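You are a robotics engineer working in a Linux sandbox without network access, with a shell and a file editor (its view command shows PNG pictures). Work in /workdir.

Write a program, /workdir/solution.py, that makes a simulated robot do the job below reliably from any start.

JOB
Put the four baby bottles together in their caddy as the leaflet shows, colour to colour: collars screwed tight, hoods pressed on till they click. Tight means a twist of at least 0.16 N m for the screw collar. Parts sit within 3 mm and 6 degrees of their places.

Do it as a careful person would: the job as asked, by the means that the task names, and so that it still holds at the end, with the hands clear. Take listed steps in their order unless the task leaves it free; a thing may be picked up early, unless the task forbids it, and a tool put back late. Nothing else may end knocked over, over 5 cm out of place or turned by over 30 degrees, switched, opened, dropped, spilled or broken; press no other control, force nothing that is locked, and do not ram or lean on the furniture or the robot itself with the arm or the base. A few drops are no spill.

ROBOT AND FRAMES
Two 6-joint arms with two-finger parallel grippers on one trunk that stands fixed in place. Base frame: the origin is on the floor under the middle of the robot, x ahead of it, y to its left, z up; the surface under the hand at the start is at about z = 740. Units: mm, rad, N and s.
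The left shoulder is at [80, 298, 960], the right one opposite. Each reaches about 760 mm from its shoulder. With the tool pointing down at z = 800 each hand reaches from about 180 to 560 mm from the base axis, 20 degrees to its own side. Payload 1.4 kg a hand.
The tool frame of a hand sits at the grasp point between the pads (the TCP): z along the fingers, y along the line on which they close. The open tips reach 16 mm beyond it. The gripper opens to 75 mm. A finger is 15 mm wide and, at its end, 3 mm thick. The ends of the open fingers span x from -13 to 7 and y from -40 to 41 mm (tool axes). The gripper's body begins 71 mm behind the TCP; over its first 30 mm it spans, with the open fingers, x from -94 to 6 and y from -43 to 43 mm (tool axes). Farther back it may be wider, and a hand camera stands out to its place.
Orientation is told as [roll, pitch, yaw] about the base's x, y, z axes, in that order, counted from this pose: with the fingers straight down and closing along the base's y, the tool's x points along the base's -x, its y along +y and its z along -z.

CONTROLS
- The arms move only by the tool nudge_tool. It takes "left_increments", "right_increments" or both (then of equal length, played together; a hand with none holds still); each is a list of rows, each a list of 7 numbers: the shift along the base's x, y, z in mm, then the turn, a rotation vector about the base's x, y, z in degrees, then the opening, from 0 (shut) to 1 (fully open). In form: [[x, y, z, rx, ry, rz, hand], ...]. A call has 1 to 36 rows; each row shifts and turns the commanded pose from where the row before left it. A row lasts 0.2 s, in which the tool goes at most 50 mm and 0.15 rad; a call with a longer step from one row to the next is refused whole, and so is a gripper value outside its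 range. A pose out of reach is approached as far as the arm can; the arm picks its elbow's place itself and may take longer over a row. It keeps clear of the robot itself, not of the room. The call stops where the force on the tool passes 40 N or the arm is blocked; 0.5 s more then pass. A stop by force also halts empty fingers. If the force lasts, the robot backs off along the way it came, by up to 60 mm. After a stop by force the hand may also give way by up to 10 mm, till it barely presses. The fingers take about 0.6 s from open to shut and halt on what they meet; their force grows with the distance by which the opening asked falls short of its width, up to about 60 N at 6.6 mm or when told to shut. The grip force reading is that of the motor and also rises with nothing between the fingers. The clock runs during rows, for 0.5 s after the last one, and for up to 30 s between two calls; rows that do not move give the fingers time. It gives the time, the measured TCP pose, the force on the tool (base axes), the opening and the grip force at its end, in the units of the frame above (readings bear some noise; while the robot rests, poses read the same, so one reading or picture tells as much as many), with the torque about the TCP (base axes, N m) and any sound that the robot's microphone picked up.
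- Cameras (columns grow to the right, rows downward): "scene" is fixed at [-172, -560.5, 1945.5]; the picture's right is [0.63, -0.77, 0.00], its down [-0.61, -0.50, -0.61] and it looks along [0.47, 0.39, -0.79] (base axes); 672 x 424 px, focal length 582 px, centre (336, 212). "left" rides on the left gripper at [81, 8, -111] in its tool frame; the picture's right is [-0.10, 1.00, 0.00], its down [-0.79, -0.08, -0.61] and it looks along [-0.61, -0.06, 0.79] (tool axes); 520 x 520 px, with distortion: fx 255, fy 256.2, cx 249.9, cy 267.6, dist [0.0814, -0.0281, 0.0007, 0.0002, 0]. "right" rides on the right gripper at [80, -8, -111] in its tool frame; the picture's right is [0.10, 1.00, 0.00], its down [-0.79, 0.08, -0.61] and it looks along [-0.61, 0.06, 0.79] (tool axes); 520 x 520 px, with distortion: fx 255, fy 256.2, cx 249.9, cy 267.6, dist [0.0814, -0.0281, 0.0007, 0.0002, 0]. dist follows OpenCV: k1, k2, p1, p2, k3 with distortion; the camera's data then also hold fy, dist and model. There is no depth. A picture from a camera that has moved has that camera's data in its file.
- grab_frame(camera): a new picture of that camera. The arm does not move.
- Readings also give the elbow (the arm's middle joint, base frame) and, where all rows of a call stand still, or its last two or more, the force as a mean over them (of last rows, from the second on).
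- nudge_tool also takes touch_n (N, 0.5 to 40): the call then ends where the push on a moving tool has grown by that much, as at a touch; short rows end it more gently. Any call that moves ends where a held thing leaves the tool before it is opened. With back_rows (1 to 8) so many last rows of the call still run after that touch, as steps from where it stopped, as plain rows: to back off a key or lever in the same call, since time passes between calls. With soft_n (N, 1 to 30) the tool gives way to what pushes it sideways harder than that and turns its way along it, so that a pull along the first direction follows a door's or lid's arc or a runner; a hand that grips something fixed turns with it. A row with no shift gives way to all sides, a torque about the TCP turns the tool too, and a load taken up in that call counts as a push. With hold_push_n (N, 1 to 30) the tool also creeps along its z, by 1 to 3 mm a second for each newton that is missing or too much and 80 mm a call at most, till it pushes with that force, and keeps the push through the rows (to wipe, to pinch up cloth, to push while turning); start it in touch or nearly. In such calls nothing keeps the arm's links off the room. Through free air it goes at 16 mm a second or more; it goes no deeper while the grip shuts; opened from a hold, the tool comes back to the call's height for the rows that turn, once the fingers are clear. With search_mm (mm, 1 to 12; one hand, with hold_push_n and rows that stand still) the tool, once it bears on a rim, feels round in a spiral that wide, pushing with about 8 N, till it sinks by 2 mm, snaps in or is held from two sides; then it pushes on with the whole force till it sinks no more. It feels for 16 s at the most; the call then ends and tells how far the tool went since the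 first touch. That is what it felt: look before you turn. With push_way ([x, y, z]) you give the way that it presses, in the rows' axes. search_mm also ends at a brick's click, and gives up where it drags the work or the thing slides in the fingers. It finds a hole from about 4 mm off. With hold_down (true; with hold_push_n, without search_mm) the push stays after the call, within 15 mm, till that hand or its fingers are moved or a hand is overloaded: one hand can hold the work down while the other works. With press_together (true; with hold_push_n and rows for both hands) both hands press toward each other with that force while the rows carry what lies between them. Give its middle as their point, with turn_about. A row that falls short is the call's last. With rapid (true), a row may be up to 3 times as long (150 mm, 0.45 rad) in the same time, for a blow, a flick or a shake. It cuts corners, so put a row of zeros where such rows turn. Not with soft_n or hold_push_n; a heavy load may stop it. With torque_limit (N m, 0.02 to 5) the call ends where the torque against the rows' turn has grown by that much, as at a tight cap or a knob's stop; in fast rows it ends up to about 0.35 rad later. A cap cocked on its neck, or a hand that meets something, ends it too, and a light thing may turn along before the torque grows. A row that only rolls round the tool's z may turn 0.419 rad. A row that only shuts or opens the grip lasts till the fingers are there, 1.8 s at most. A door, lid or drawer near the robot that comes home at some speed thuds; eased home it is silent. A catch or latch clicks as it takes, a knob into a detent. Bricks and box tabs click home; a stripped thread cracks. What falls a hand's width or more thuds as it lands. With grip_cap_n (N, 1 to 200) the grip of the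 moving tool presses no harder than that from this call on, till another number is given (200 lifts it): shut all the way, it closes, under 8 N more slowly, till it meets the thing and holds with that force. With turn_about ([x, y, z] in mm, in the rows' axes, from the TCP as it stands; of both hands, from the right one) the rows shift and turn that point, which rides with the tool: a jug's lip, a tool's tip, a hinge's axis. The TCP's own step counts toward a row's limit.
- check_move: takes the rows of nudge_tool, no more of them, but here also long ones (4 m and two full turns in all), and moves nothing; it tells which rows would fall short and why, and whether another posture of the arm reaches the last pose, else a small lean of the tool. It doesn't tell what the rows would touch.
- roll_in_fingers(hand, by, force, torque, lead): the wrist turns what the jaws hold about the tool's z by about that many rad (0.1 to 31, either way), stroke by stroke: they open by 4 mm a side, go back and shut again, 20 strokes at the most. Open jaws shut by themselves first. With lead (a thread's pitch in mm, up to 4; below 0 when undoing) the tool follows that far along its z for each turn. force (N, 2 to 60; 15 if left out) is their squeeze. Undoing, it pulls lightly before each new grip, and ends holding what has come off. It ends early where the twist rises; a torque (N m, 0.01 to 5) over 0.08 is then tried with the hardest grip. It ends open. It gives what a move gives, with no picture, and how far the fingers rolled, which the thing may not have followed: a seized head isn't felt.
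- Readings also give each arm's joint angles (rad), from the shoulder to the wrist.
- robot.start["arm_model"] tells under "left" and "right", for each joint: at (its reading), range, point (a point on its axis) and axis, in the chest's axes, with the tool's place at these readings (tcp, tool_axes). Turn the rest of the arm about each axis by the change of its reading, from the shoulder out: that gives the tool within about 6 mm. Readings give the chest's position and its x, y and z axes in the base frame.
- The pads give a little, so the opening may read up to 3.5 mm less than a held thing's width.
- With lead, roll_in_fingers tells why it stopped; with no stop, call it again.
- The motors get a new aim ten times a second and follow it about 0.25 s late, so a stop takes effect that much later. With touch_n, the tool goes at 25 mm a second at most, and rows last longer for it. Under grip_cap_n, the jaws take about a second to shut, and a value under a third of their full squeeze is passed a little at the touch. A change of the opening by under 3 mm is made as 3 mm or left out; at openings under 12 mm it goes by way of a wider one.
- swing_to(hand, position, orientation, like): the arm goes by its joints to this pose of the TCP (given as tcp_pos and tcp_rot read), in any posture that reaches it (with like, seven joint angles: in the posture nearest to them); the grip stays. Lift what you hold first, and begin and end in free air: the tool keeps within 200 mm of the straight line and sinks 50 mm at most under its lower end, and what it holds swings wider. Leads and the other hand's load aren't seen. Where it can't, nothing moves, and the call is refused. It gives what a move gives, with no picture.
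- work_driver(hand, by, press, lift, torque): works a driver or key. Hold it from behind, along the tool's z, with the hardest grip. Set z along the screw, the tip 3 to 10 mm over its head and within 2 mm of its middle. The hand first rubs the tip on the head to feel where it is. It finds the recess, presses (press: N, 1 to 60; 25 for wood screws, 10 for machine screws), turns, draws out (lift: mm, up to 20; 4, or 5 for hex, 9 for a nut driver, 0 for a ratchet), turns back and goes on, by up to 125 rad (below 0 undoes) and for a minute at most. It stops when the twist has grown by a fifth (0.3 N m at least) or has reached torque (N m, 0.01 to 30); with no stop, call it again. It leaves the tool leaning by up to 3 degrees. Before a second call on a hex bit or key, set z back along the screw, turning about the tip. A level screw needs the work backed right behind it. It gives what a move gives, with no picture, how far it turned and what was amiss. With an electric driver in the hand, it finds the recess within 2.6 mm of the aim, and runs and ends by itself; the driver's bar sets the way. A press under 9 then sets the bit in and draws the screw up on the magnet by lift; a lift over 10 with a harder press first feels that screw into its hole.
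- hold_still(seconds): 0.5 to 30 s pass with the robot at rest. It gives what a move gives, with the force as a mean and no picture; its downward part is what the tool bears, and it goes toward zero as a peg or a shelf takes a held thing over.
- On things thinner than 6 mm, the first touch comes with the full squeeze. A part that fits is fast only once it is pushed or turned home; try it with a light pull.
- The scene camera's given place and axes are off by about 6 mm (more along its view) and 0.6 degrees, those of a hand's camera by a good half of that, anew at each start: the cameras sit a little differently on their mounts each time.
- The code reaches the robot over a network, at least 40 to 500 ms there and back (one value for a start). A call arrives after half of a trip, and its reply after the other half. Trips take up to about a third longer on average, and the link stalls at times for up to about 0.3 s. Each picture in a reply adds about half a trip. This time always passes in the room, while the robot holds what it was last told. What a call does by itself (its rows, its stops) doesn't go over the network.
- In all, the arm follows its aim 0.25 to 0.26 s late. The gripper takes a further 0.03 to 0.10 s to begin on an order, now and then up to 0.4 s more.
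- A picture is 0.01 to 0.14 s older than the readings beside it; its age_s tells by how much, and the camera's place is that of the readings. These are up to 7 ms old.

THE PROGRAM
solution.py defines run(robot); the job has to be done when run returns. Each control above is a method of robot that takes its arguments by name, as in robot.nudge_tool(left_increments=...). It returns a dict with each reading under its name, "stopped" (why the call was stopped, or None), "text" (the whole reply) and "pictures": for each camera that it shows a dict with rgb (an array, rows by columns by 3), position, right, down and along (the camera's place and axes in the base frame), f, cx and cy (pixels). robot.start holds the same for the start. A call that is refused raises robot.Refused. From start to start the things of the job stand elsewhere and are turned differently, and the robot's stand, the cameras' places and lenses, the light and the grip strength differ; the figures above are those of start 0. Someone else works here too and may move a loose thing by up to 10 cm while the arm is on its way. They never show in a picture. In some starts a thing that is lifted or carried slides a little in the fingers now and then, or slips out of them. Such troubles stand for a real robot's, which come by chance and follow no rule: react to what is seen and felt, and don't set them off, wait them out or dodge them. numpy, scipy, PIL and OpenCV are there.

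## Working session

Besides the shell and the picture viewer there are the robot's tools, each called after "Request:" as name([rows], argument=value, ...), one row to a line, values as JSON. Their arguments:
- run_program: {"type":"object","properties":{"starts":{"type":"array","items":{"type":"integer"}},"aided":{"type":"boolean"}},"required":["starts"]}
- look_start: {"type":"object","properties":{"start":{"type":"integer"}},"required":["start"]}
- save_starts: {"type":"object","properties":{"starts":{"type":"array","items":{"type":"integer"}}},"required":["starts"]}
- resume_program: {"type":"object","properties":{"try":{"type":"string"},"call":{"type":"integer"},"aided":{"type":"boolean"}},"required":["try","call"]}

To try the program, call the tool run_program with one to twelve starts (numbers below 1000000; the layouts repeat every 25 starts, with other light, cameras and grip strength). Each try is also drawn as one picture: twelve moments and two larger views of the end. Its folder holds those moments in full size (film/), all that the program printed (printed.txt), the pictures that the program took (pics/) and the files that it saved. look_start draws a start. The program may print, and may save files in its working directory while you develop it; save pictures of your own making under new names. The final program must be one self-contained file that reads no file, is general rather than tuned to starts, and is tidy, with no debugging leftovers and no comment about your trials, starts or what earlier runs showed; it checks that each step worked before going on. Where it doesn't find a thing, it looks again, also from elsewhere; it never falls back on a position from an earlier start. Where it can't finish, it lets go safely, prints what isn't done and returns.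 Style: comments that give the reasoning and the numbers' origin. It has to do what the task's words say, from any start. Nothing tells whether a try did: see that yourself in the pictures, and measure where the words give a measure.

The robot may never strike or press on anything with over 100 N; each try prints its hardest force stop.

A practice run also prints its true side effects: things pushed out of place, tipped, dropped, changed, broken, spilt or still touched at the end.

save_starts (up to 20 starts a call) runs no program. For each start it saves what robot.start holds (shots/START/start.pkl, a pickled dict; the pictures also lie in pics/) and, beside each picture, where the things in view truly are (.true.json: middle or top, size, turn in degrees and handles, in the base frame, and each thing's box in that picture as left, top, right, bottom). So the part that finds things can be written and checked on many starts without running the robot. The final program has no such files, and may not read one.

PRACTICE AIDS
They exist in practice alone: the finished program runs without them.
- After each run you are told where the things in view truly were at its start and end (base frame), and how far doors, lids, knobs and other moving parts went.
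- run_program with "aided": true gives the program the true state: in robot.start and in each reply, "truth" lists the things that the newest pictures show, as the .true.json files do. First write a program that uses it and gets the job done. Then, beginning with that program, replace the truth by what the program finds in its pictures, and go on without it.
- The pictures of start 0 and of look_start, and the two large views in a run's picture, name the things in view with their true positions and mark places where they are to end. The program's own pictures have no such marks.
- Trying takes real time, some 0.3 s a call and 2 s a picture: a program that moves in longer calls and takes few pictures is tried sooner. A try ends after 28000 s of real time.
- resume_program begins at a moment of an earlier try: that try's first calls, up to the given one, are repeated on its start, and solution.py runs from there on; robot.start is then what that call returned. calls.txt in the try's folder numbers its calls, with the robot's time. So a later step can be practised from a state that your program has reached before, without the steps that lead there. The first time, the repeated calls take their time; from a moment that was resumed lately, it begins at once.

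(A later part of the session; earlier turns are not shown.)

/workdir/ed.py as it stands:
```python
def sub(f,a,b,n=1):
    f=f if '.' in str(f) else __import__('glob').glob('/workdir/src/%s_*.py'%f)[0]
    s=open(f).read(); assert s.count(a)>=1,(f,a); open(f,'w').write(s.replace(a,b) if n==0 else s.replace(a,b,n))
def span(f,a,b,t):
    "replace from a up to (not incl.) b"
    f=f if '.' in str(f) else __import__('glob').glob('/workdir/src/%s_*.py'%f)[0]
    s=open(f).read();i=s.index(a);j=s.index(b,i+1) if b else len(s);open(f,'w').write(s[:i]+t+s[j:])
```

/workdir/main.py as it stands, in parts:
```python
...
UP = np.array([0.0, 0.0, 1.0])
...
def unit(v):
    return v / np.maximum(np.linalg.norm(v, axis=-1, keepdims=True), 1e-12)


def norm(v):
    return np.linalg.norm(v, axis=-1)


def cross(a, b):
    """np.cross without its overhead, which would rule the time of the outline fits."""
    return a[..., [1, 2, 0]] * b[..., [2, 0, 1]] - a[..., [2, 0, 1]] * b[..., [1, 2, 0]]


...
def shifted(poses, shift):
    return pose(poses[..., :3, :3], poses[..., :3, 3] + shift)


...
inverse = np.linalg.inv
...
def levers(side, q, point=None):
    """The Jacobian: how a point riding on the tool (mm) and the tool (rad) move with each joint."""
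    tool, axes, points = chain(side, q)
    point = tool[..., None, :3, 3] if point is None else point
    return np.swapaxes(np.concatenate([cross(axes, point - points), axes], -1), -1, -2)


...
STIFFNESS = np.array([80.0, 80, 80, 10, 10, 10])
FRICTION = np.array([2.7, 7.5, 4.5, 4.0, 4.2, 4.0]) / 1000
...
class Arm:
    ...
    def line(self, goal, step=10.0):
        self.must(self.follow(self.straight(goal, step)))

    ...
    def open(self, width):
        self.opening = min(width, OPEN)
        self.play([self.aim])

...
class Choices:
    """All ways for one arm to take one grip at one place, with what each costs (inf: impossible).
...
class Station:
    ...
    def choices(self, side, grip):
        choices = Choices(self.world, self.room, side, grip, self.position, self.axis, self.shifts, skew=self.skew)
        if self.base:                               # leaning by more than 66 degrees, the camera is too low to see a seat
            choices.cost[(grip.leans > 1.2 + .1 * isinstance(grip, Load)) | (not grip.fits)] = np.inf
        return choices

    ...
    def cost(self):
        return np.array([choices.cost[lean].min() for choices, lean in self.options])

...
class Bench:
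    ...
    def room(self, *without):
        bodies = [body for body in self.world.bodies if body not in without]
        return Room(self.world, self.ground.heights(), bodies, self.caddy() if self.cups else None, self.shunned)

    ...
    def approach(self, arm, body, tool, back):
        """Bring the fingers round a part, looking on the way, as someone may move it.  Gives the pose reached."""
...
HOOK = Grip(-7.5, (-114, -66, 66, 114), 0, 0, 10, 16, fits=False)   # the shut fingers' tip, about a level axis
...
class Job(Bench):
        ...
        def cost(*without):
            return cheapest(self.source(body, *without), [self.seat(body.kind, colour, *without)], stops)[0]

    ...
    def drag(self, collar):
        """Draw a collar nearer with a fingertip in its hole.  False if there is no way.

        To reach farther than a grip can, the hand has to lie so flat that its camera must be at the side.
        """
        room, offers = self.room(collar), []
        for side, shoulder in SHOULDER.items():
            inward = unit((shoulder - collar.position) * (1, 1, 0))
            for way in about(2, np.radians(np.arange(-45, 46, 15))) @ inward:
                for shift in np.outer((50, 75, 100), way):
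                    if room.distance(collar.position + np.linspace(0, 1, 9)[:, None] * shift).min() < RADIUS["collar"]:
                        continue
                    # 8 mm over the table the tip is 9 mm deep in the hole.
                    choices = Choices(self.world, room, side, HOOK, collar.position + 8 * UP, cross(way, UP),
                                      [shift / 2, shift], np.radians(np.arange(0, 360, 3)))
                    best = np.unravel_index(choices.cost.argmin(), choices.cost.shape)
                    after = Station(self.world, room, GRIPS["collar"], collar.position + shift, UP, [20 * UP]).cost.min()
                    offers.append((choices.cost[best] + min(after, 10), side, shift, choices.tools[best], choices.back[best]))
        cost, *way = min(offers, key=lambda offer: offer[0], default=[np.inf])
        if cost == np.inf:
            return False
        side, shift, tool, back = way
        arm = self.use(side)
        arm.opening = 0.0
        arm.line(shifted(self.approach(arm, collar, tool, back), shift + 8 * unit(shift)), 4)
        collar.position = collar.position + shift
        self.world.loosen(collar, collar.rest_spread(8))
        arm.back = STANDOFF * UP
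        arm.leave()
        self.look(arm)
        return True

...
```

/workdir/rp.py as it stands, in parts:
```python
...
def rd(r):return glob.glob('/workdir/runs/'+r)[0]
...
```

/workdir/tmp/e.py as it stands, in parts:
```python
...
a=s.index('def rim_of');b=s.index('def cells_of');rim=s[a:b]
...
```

View /workdir/tmp/a.png

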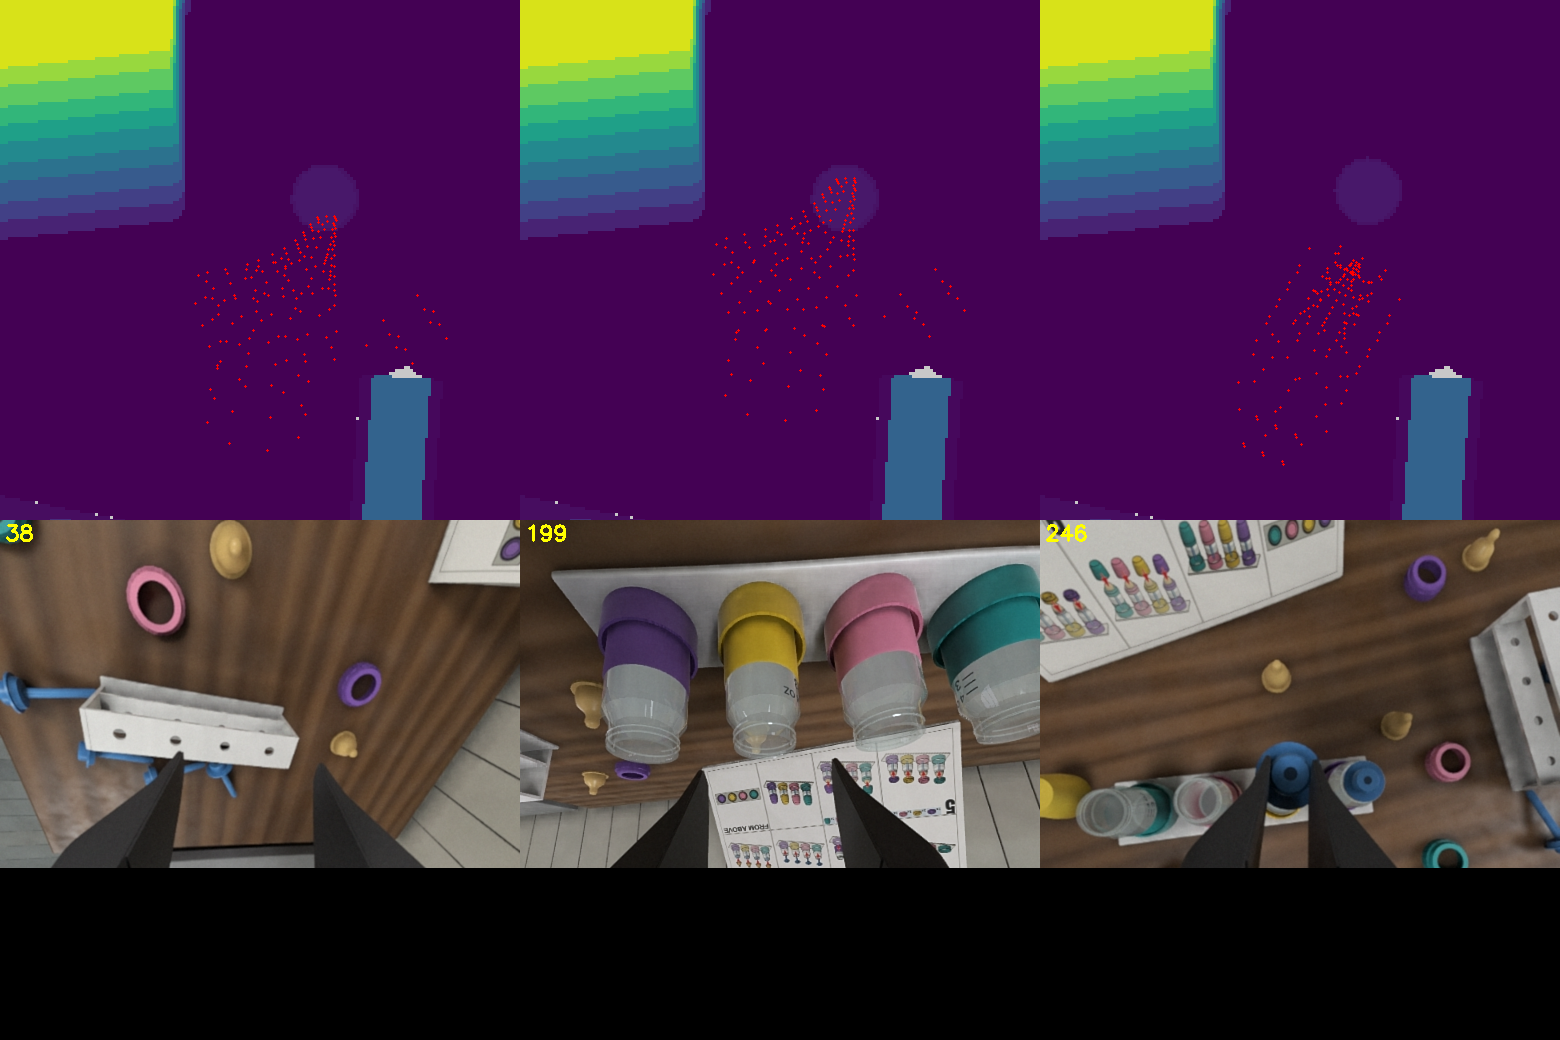

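```bash
cd /workdir && cat > tmp/k10.py <<'EOF'
from rp import *
r='056_start1';A={a[0]:a for a in map(eval,open(rd(r)+'/a.txt'))}
for n in list(range(1012,1027))+[1038,1071]:
    if n in A:
        _,h,k,aim,q=A[n][:5];q=np.array(q);J=levers(h,q)/np.array([1000,1000,1000,1,1,1])[:,None]
        G=inverse(J.T)[:3]*FRICTION*STIFFNESS
        print(n,k,q,'worst friction force',max(norm(G@s) for s in np.array(np.meshgrid(*[(-1,1)]*6)).reshape(6,-1).T).round(1))
EOF
./py tmp/k10.py; grep -h "passed its limit" runs/0[45]*/log.txt | grep '!!' | wc -l;  grep -l "passed its limit" runs/0[45]*/log.txt
```

```text
1013 39 [ 0.18  1.17  1.08 -0.08  1.78 -1.73] worst friction force 6.5
1016 11 [ 0.17  1.32  0.87 -0.01  1.78 -1.73] worst friction force 8.5
1018 12 [ 0.17  1.5   0.55  0.03  1.79 -1.75] worst friction force 17.0
1019 1 [ 0.17  1.45  0.53 -0.01  1.79 -1.75] worst friction force 17.9
1020 1 [ 0.17  1.46  0.55 -0.01  1.79 -1.75] worst friction force 16.8
1021 8 [ 0.18  1.12  0.91 -0.12  1.8  -1.73] worst friction force 8.0
1022 37 [0.18 1.25 0.52 0.54 2.06 0.46] worst friction force 19.0
1023 1 [0.19 1.24 0.54 0.52 2.06 0.46] worst friction force 17.4
1024 1 [0.19 1.28 0.52 0.54 2.06 0.46] worst friction force 18.5
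1025 23 [ 0.09  1.13  1.04  0.    1.47 -1.59] worst friction force 6.8
1038 9 [ 0.09  1.48  0.59  0.07  1.5  -1.6 ] worst friction force 14.9
1071 8 [ 0.13  1.43  0.83 -0.19  2.1   1.84] worst friction force 9.0
7
runs/044_start1/log.txt
runs/053_start10/log.txt
runs/053_start14/log.txt
runs/056_start1/log.txt
```

```bash
cd /workdir && cat > tmp/e.py <<'EOF'
from ed import *
span(8,'''                    # 8 mm over the table the tip is 9''','''                    best = np.unravel_index(choices.cost.argmin(), choices.cost.shape)
                    after''','''                    choices = Choices(self.world, room, side, HOOK, collar.position + 26 * UP - 5 * way, cross(way, UP),
                                      [dip, dip + shift / 2, dip + shift], np.radians(np.arange(0, 360, 3)))
''')
sub(8,'''        room, offers = self.room(collar), []
        for side, shoulder''','''        room, offers = self.room(collar), []
        dip = -17 * UP                              # from 9 mm over the hole, till the finger's flank lies on its rim
        for side, shoulder''')
sub(8,'''        arm.line(shifted(self.approach(arm, collar, tool, back), shift + 8 * unit(shift)), 4)
''','''        tool = self.approach(arm, collar, tool, back)
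        for step in dip, dip + shift + 8 * unit(shift):
            arm.line(shifted(tool, step), 4)
''')
EOF
./py tmp/e.py;  W=200 ./lg 056_start1 1086 1140 '.' | grep -v 'press\|twist' | cut -c1-5,13- | cut -c1-165 | head -60
```

```text
1086 ttle 4 off [-1.5 -0.6 -0.7]
1087 ok r n0 | -purple collar [690.5 -229.9 740.4] t0 s14 
1092 ttle 5 off [1.8 0.5 5.4]
1093 ok r n1 | +purple collar [694.7 -229.5 740.5] t0 s15 
1098 ttle 5 off [-1.3 -0.9 -4.]
1099 ok r n0 | -purple collar [694.7 -229.5 740.5] t0 s15 
1101 ok r n1 | +purple collar [695.9 -229.9 740.3] t0 s16 
1102 ut 0.0 0.0
1102 OUBLE the fingers closed to 0 mm on the purple collar
1105  fit collar real 3357 wait 1659
1105 arch
1105 ke grip 3 lean 48.0 open 72 cost 0.8 0.5 seat [483.5 -39.4 842.8] [0. 0. 1.]
1105 proach right purple collar [695.9 -229.9 740.3] t0 s16 q [24. 135. 67. 42. 220. 64.]
1108 ok r n1 | -purple collar [695.8 -229.9 740.2] t0 s16 
1111 ttle 3 off [2.3 -0.9 0.9]
1112 ok r n1 | -purple collar [695.8 -230. 740.2] t0 s16 
1112 OUBLE the purple collar is not where it was
1113  fit collar real 3365 wait 1667
1113 arch
1113 ke grip 3 lean 48.0 open 72 cost 1.2 0.5 seat [483.5 -39.4 842.8] [0. 0. 1.]
1113 proach right purple collar [726.6 -225.4 740.1] t0 s2 q [21. 140. 59. 30. 201. 37.]
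1115 ok r n1 | +purple collar [726. -226. 740.] t0 s3 
1117 ok r n1 | +purple collar [726. -225.6 740.1] t0 s4 
1120 ok r n0 | -purple collar [726. -225.6 740.1] t0 s4 
1123 ok r n0 | -purple collar [726. -225.6 740.1] t0 s4 
1124 ut 52.2 23.5
1125 ne [-2. -0. -77.9] w 52.2
1126 ok r n0 load UNSEEN in [6.8 0. 15.5] a-47.9 w52.2 at [724. -225.6 757.1] 0.52/44 0.52/44 | Xpurple collar [726. -225.6 740.1] t0 s4 
1126 t q [58. 44. 199. -20. 161. -1.] [483.5 -39.4 842.8] [0. 0. 1.]
1128 ok r n5 sig [0.3 0.3 0.3] load UNSEEN in [6.8 0. 15.5] a-47.9 w52.2 at [482.3 -39.9 903.3] - - | +purple bottle [483.5 -39.4 747.8] t1 s69 T [11.5 2.4 0.2] tilt
1133 OUBLE the right arm stopped: something is in the way
1135 ok r n4 sig [0.3 0.3 0.3] load UNSEEN in [6.8 0. 15.5] a-47.9 w52.2 at [490.8 -33.8 925.6] - - | +purple bottle [483.5 -39.4 747.9] t1 s70 T [12.5 2.4 0.1] tilt
1135 t q [90. 68. 193. -18. 162. 3.] [368.6 58.6 745.5] [0.1 0.1 1.]
1138 ok r n5 load UNSEEN in [6.8 0. 15.5] a-47.9 w52.2 at [365. 55.5 769.] - -
```

```bash
cd /workdir && ls && wc -l src/*.py
```

```text
__pycache__
build.py
carries.py
crop.py
dev.py
devmain.py
e1.py
ed.py
inhand.py
kin.py
last.sh
lay.py
lg
loads.py
main.py
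mont.py
pics
prof.pkl
py
rp.py
runs
shots
slides.py
solution.py
src
src053
start0
tmp
vis.py
wrap.py
   214 src/1_base.py
   390 src/2_vision.py
   475 src/3_map.py
   197 src/4_room.py
   217 src/5_arm.py
   229 src/6_plan.py
   436 src/7_bench.py
   507 src/8_job.py
  2665 total
```

```bash
cd /workdir && cat src/1_base.py src/5_arm.py
```

```text
"""Put four baby bottles together in their caddy, in the leaflet's order.

The leaflet's steps are: bottles into the cups of their colour, then vents, teats,
collars (screwed tight) and hoods (pressed till they click).

The arms' readings are off by millimetres and degrees, so everything is found with the
hand cameras.  Every part is a solid of revolution whose outline is fitted in each
picture, and one Kalman filter learns from these fits both where the parts are and how
the readings err.  A planner picks the arm and the grip for each part and sets a part
down on the way where no single grip serves both ends.

Units: mm, rad, N, N m.  A pose is a 4 x 4 matrix.
"""
import copy
from collections import namedtuple
from functools import cached_property

import cv2
import numpy as np
from scipy import ndimage
from scipy.optimize import least_squares, linear_sum_assignment
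from scipy.spatial.transform import Rotation

# --------------------------------------------------------------------------- the things

TABLE = 740.0
UP = np.array([0.0, 0.0, 1.0])
CORNERS = np.array([(-1, -1, 0), (1, -1, 0), (1, 1, 0), (-1, 1, 0)])
COLOURS = ("teal", "pink", "yellow", "purple")      # in the order of the caddy's cups

# Hue (degrees) from, to; saturation from, to; least value.  The bands hold after a white
# balance on the grey gripper.  The wooden top lies at hue 20 to 31, just under the teats.
BANDS = {"teal": (160, 194, .35, 1, .10), "pink": (325, 357, .22, .7, .2),
         "yellow": (41, 60, .56, 1, .15), "purple": (250, 295, .25, 1, .12),
         "blue": (200, 226, .33, 1, .15), "tan": (32.5, 42, .33, .62, .3)}

# Outlines as (radius, height over the face that the part sits on), measured in calibrated pictures.
# "bottle" is the coloured sleeve and "clear" the see-through rest, which only hides things.
PROFILES = {kind: np.array([(0, points[0][1]), *points, (0, points[-1][1])], float) for kind, points in {
    "cup": [(32, 6.8), (32.1, 31.7)],
    "bottle": [(24.4, 0), (27.1, 2.8), (27.3, 54)],
    "clear": [(26.3, 54), (26.3, 77), (21.5, 85), (21.5, 100)],
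    "vent": [(2.5, -76.1), (4.6, -72.5), (4.8, -7.6), (15, -5.8), (17.6, -.1), (20.3, 0), (20.5, 2.2),
             (12.8, 2.2), (11.2, 11.4)],
    "teat": [(20.1, .5), (20.6, 1.5), (16, 3), (16.9, 10.1), (14.8, 17.2), (10.6, 21.6), (6.6, 26),
             (5.9, 30.1), (6.4, 34.5), (4.7, 38.3), (1.9, 39.5)],
    "collar": [(27.4, 0), (27.3, 9.5), (24.6, 12), (24, 17.3)],
    "hood": [(27.4, 0), (27.5, 10.2), (26.2, 22), (24, 35.7), (18.8, 47.4)]}.items()}
# Circles inside an outline where the colour ends: the two rims of a hole, the sleeve's top.
RIMS = {"cup": [(29.3, 29.9), (28.8, 6.9)], "collar": [(17.2, 17.8), (17.2, 16.5)], "bottle": [(26.3, 53.8)]}
RIMS_FROM_BELOW = {"collar": [(23.0, 0.0), (17.2, 16.5)], "bottle": RIMS["bottle"]}
RADIUS = {kind: profile[:, 0].max() for kind, profile in PROFILES.items()}
HEIGHT = {kind: profile[-1, 1] for kind, profile in PROFILES.items()}
HEIGHT["bottle"] = HEIGHT["clear"]

# How a part can lie about: its axis' angle from the vertical (degrees), and the height of
# that face's middle over the table.  A vent lies on its flange and tip, or hangs in the rack.
RESTS = {"cup": [(0, 0)], "bottle": [(0, 0)], "vent": [(78, 20), (0, 85.5)], "teat": [(0, 0)],
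         "collar": [(0, 0)], "hood": [(0, 0)]}
# The angle at which a part lies on its side, and one from which it still falls back upright:
# four fifths of where its weight comes over its rim.
TIPPED = {"bottle": (90, 18), "teat": (114, 48), "collar": (90, 58), "hood": (99, 33)}
# For each kind: the height of its seat over the cup's foot (a bottle) or the bottle's (the rest);
# the rise from which it goes straight down; the rise just short of the first touch; and the rise
# at which it is let go.  A squeezed teat is too narrow for the vent's knob, and slides home once free.
Seat = namedtuple("Seat", "height rise near release")
SEATS = {"bottle": Seat(8.0, 37, 29, -.5), "vent": Seat(100.0, 91, 11, -.5), "teat": Seat(101.5, 24, 11.5, 11.5),
         "collar": Seat(95.0, 57, 12, -.5), "hood": Seat(102.0, 50, 9, -.5)}
KINDS = {"blue": ("vent",), "tan": ("teat",), **{c: ("cup", "bottle", "collar", "hood") for c in COLOURS}}
# Half length, half width and height, measured in pictures: the caddy's base, the rack's frame and its foot.
PLATE, RACK, RACK_FOOT = np.array([(168, 40, 8), (116, 23, 80), (116, 33, 5)])
WORK_AREA = np.array([(190.0, -680.0), (900.0, 680.0)])     # as far as any hand can get


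# --------------------------------------------------------------------------- geometry

def unit(v):
    return v / np.maximum(np.linalg.norm(v, axis=-1, keepdims=True), 1e-12)


def norm(v):
    return np.linalg.norm(v, axis=-1)


def cross(a, b):
    """np.cross without its overhead, which would rule the time of the outline fits."""
    return a[..., [1, 2, 0]] * b[..., [2, 0, 1]] - a[..., [2, 0, 1]] * b[..., [1, 2, 0]]


def turn(vector):
    return Rotation.from_rotvec(vector).as_matrix()


def turn_of(matrix):
    return Rotation.from_matrix(matrix).as_rotvec()


def about(axis, angle):
    """Rotation matrices about x, y or z (axis 0, 1, 2) for one angle or an array of them."""
    i, j = (axis + 1) % 3, (axis + 2) % 3
    matrix = np.zeros(np.shape(angle) + (3, 3))
    matrix[..., axis, axis] = 1
    matrix[..., i, i] = matrix[..., j, j] = np.cos(angle)
    matrix[..., j, i] = np.sin(angle)
    matrix[..., i, j] = -np.sin(angle)
    return matrix


def swing(a, b):
    """The least rotation vector that takes direction a to direction b."""
    normal = cross(a, b)
    return unit(normal) * np.arctan2(norm(normal), a @ b)


def pose(rotation, position):
    result = np.zeros(np.broadcast_shapes(np.shape(rotation)[:-2], np.shape(position)[:-1]) + (4, 4))
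    result[..., :3, :3], result[..., :3, 3], result[..., 3, 3] = rotation, position, 1
    return result


def shifted(poses, shift):
    return pose(poses[..., :3, :3], poses[..., :3, 3] + shift)


def along(position, axis):
    """A pose at this position whose z is the axis."""
    x = unit(cross(np.array([0.0, 1, 0] if abs(axis[1]) < .9 else [1.0, 0, 0]), axis))
    return pose(np.c_[x, cross(axis, x), axis], position)


def apply(poses, points):
    return points @ np.swapaxes(poses[..., :3, :3], -1, -2) + poses[..., None, :3, 3]


def rim_of(box):
    """Points along the edges of a box's top."""
    return np.vstack([np.linspace(a, b, 12) for a, b in zip(CORNERS, np.roll(CORNERS, 1, 0))]) * box + box * UP


def levelled(motion, point):
    """The motion along the table that takes this point, and turns it, as `motion` does seen from above."""
    rotation = about(2, turn_of(motion[:3, :3])[2])
    return pose(rotation, (apply(motion, point[None])[0] - rotation @ point) * (1, 1, 0))


inverse = np.linalg.inv

# --------------------------------------------------------------------------- kinematics

# Lengths and ranges are those of robot.start["arm_model"]; its third joint is fixed.
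SIDE = {"left": 1, "right": -1}
SHOULDER = {side: np.array([60.0, 300.0 * sign, 960.0]) for side, sign in SIDE.items()}
UPPER_ARM, FOREARM, STRAIGHT = 264.0, np.hypot(245, 60), np.arctan2(60, 245)
WRIST = np.array([44.0, 0.0, 166.3])                # from the wrist's centre to the TCP, tool axes
LOW = np.array([-2.583, -1.536, STRAIGHT, -1.536, .035, -2.059])
HIGH = np.array([3.019, 2.059, 3.054, 1.536, 3.107, 2.059])
DOWN = np.diag([-1.0, 1.0, -1.0])                   # the tool with its fingers straight down


def chain(side, q):
    """The tool's pose for joint angles q (one set or many), with each joint's axis and a point on it."""
    sign, q = SIDE[side], np.moveaxis(q, -1, 0)
    rotation = about(2, -sign * q[0])
    place = SHOULDER[side] + 0 * rotation[..., 2]
    axes, points = [-sign * rotation[..., 2]], [place]
    for link, angle in (((20, 0, 0), q[1]), ((0, 0, 264), q[2] - np.pi / 2), ((245, 0, 60), q[3] - np.pi / 2)):
        place = place + rotation @ link
        axes.append(rotation[..., 1])
        points.append(place)
        rotation = rotation @ about(1, angle)
    place = place + rotation @ (0, 0, -74)
    rotation = rotation @ about(0, sign * (q[4] - np.pi / 2))
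    axes += [sign * rotation[..., 0], sign * rotation[..., 2]]
    rotation = rotation @ about(2, sign * q[5]) @ DOWN
    return pose(rotation, place + rotation @ WRIST), np.stack(axes, -2), np.stack(points + [place, place], -2)


def fold(out, up):
    """Shoulder and elbow angles that put the forearm's end so far out and up; nan where too far."""
    span = np.hypot(out, up)
    with np.errstate(invalid="ignore"):
        return (np.arctan2(out, up) - np.arccos((UPPER_ARM ** 2 + span ** 2 - FOREARM ** 2) / (2 * UPPER_ARM * span)),
                np.pi + STRAIGHT - np.arccos((UPPER_ARM ** 2 + FOREARM ** 2 - span ** 2) / (2 * UPPER_ARM * FOREARM)))


def solve_chain(side, poses):
    """Joint angles for one tool pose or many (elbow up); nan where the arm is too short."""
    sign = SIDE[side]
    wrist = poses[..., :3, 3] - poses[..., :3, :3] @ WRIST - SHOULDER[side]
    heading = np.arctan2(wrist[..., 1], wrist[..., 0])
    m = about(2, -heading) @ poses[..., :3, :3] @ DOWN
    pitch = np.arctan2(m[..., 0, 2], m[..., 2, 2])
    q1, q2 = fold(norm(wrist[..., :2]) - 20 + 74 * np.sin(pitch), wrist[..., 2] + 74 * np.cos(pitch))
    return np.stack([-sign * heading, q1, q2, pitch - q1 - q2 + np.pi,
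                     np.pi / 2 - sign * np.arcsin(np.clip(m[..., 1, 2], -1, 1)),
                     sign * np.arctan2(m[..., 1, 0], m[..., 1, 1])], -1)


def levers(side, q, point=None):
    """The Jacobian: how a point riding on the tool (mm) and the tool (rad) move with each joint."""
    tool, axes, points = chain(side, q)
    point = tool[..., None, :3, 3] if point is None else point
    return np.swapaxes(np.concatenate([cross(axes, point - points), axes], -1), -1, -2)


def raised(q, height):
    """The posture with the hand so much higher, drawn in or leant out where the arm has to."""
    fore = q[1] + q[2] - STRAIGHT
    out = UPPER_ARM * np.sin(q[1]) + FOREARM * np.sin(fore)
    up = UPPER_ARM * np.cos(q[1]) + FOREARM * np.cos(fore)
    longest = max(np.hypot(out, up), UPPER_ARM + FOREARM - 12)
    q1, q2 = fold(min(out, np.sqrt(longest ** 2 - (up + height) ** 2)), up + height)
    return np.array([q[0], q1, q2, min(q[1] + q[2] + q[3] - q1 - q2, max(q[3], HIGH[3] - .05)), q[4], q[5]])


# --------------------------------------------------------------------------- moving an arm

# Measured by pressing on the table: each joint is a spring (N m per rad) that stays short of
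# its aim by a band of friction (rad).  A call stops as blocked at 0.175 rad off the aim.
STIFFNESS = np.array([80.0, 80, 80, 10, 10, 10])
FRICTION = np.array([2.7, 7.5, 4.5, 4.0, 4.2, 4.0]) / 1000
MOST_BEND = .157
# An aim that rocks ever less leaves each joint in the middle of its band.  The first swing goes up.
ROCKING = np.outer([2.2, -1.9, 1.6, -1.3, 1, -.7, 0], FRICTION * (1, -1, 1, -1, 1, 1))
OPEN = 75.0


class Trouble(Exception):
    """A step did not work out; the job looks at what is there and plans anew."""


def bend(side, q, press):
    """How far past q the joints have to aim for the tool to press down with this force."""
    return -levers(side, q)[..., 2, :] / 1000 * press / STIFFNESS


def most_press(side, q):
    with np.errstate(divide="ignore"):
        return ((MOST_BEND - FRICTION) / abs(bend(side, q, 1.0))).min(-1)


def margins(q):
    """How far each joint is from the end of its range; below 0 where there is no posture."""
    return np.nan_to_num(np.minimum(q - LOW, HIGH - q), nan=-1)


def between(start, goal, count):
    shares = np.arange(1, count + 1)[:, None] / count
    return pose(turn(shares * turn_of(goal[:3, :3] @ start[:3, :3].T)) @ start[:3, :3],
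                start[:3, 3] + shares * (goal[:3, 3] - start[:3, 3]))


def gap(a, b):
    """The distance and the angle between poses."""
    return norm(a[..., :3, 3] - b[..., :3, 3]), norm(turn_of(a[..., :3, :3] @ np.swapaxes(b[..., :3, :3], -1, -2)))


class Arm:
    """One arm, moved in true coordinates as the map has them."""

    def __init__(self, robot, side, world, snapped):
        self.robot, self.side, self.world, self.snapped = robot, side, world, snapped
        self.handled = None                         # the kind and colour of the part that it went for last
        self.read(robot.start)
        self.aim, self.aim_known = self.q, False    # the posture that the motors are asked for
        self.sag, self.pushed = np.zeros(6), np.zeros(6)
        self.opening, self.load, self.parked = OPEN, None, False
        self.back = None                            # the way out, while the fingers are round something

    def read(self, reply):
        self.q = np.delete(np.array(reply[self.side + "_joint angles"], float), 2)
        self.width = reply[self.side + "_grip_width"]
        self.listen(reply)

    def listen(self, reply):
        if any("heard" in line and "snap" in line for line in reply["text"].splitlines()):
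            self.snapped.add(self.handled)

    @property
    def tool(self):
        return self.world.tool(self.side, self.q)

    def play(self, aims, **options):
        """Send the motors through these postures, one to a row.  Gives why it stopped, if it did."""
        aims = np.clip(aims, LOW + (.01, .01, .13, .01, .01, .01), HIGH - .01)
        steps = [self.aim]
        for aim in aims:                            # a row goes 50 mm and 0.15 rad at the most
            distance, angle = gap(*chain(self.side, np.array([steps[-1], aim]))[0])
            steps += list(np.linspace(steps[-1], aim, 2 + int(max(distance / 45, angle / .135)))[1:])
        tools = chain(self.side, np.array(steps))[0]
        turns = turn_of(tools[1:, :3, :3] @ np.swapaxes(tools[:-1, :3, :3], 1, 2))
        rows = np.c_[np.diff(tools[:, :3, 3], axis=0), np.degrees(turns), np.full(len(turns), self.opening / OPEN)]
        self.parked = False
        for first in range(0, len(rows), 36):
            reply = self.robot.nudge_tool(**{self.side + "_increments": rows[first:first + 36].tolist()}, **options)
            self.read(reply)
            if reply["stopped"] or "out of reach" in reply["text"]:
                # The robot then aims at where the hand is, and no longer where the rows left it.
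                self.aim, self.aim_known, self.pushed = self.q, False, np.zeros(6)
                return reply["stopped"] or "out of reach"
            self.aim = steps[min(first + 36, len(rows))]
        return None

    def follow(self, path, press=0.0, **options):
        """Make the joints read along a path, pressing down with `press` (a number, or one for each step)."""
        goal, slack, aims = self.q, self.aim - self.q - self.pushed, []
        for q, force in zip(path, np.broadcast_to(press, len(path))):
            moving = abs(q - goal) > .0016          # one step of the joints' encoders
            slack = np.where(moving, self.sag + FRICTION * np.sign(q - goal), slack)
            goal, self.pushed = np.where(moving, q, goal), bend(self.side, q, force)
            aims.append(goal + slack + self.pushed)
        return self.play(aims, **options)

    def joints(self, tools):
        path = np.array([self.world.joints(self.side, tool) for tool in tools])
        if (margins(path) < (.01, .01, .12, .01, .01, .01)).any():
            raise Trouble("a place is out of reach")
        return path

    def must(self, stop):
        if stop:
            raise Trouble(f"the {self.side} arm stopped: {stop}")

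    def straight(self, goal, step):
        """The postures on a straight way to a pose, `step` mm to a row."""
        distance, angle = gap(self.tool, goal)
        return self.joints(between(self.tool, goal, 1 + int(max(distance / step, angle / .06))))

    def line(self, goal, step=10.0):
        self.must(self.follow(self.straight(goal, step)))

    def near(self, goal, sideways, height):
        error = self.tool[:3, 3] - goal[:3, 3]
        return norm(error[:2]) < sideways and abs(error[2]) < height and gap(self.tool, goal)[1] < .015

    def settle(self, goal, sideways=1.3, height=1.3, step=8.0):
        """Go to a pose through free air, and try again till the readings agree.  Each try scatters by 0.6 mm."""
        before = np.inf
        for _ in range(5):
            if self.near(goal, sideways, height):
                break
            path = self.straight(goal, step)
            self.must(self.play(np.vstack([path, path[-1] + ROCKING]) + self.sag))
            error = gap(self.tool, goal)[0]
            # In free air each try halves the error, and the shoulder stays within twice its friction.
            if error > max(7, .8 * before) and abs(self.aim - self.q)[:2].max() > 2 * FRICTION[1]:
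                self.sag = np.zeros(6)
                self.relax()
                self.must("something is in the way")
            before = error
            sag = self.sag + .5 * (path[-1] - self.q)
            self.sag = np.clip(sag, -.02, .02)
            if (sag != self.sag).any():             # more than any sag: the aim is not where it was thought to be
                self.aim, self.aim_known = self.aim - (sag - self.sag), False

    def leave(self):
        """Draw the fingers off what they are round, as far as the arm can."""
        back, self.back = self.back, None
        if back is None:
            return
        shifts = np.array([.05, .12, .22, .35, .5, .67, .84, 1])[:, None] * back + 2 * UP
        path = np.array([self.world.joints(self.side, tool) for tool in shifted(self.tool, shifts)])
        path = path[np.cumprod((margins(path) > (.01, .01, .18, .01, .01, .01)).all(1)) > 0]
        if len(path):
            self.follow(path)

    def relax(self):
        """Take the strain out of the arm, so that it does not jump when the fingers open."""
        self.pushed = np.zeros(6)
        self.play([self.q + self.sag])

    def open(self, width):
        self.opening = min(width, OPEN)
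        self.play([self.aim])

    def shut(self, force):
        self.opening = 0.0
        self.play([self.aim], grip_cap_n=force)

    def find_aim(self):
        """Rows are steps from the last aim, which is only roughly known at the start and after a stop."""
        tool = chain(self.side, self.q)[0]
        try:
            self.read(self.robot.swing_to(
                hand=self.side, position=tool[:3, 3].tolist(), like=np.insert(self.q, 2, 0).tolist(),
                orientation=Rotation.from_matrix(tool[:3, :3] @ DOWN).as_euler("xyz").tolist()))
        except self.robot.Refused:
            return
        self.aim, self.aim_known, self.sag = solve_chain(self.side, tool), True, np.zeros(6)

    def route(self, goal, room):
        """Postures from here to the goal: up, across and down, as low as the room allows."""
        load = self.load.body.points(self.load.inside) if self.load else np.zeros((0, 3))
        width = max(self.width, self.opening)
        points = np.vstack([hand_points(self.side, width)[0], load])
        ends = np.array([self.q, goal])
        lowest = apply(self.world.tool(self.side, ends), points)[..., 2].min(1) - TABLE
        best, best_lack = None, np.inf
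        for level in (0, 70, 105, 135, 165, 195, 225, 255, 290):
            corners = [ends[0], *(raised(q, max(0, level - low)) for q, low in zip(ends, lowest)), ends[1]]
            path = np.vstack([np.linspace(a, b, 2 + int(abs(b - a).max() / .015)) for a, b in zip(corners, corners[1:])])
            tools = self.world.tool(self.side, path)
            clear = room.clearance(self.side, path, width, load)
            distance, angle = gap(tools[1:], tools[:-1])
            way = np.r_[0, np.cumsum(np.maximum(distance, 290 * np.maximum(angle, abs(np.diff(path, axis=0)).max(1))))]
            # 25 mm from everything, but for the two ends, which may lie nearer to things.
            wanted = np.minimum.reduce([np.full(len(way), 25), clear[0] - 3 + way / 8, clear[-1] - 3 + (way[-1] - way) / 8])
            lack = (wanted - clear).max()
            if lack < best_lack - 2:
                best, best_lack = (path, way), lack
            if lack <= 0:
                break
        path, way = best
        marks = [0.0]                               # 34 mm to a row, easing in and out
        while marks[-1] < way[-1]:
            marks.append(marks[-1] + min(34, 10 + .6 * marks[-1], 5 + .4 * (way[-1] - marks[-1])))
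        return np.stack([np.interp(marks[1:] or marks, way, column) for column in path.T], 1)

    def travel(self, goal, room):
        """Go through free air to a posture."""
        self.must(self.follow(self.route(goal, room)))
        if not self.aim_known:
            self.find_aim()

    def park(self, room):
        """Wait high up at the arm's own side, out of the other's way."""
        if not self.parked:
            self.opening = OPEN
            self.travel(np.array([-.87, .05, 1.7, 1.25, np.pi / 2, 0]), room)
            self.parked = True
```

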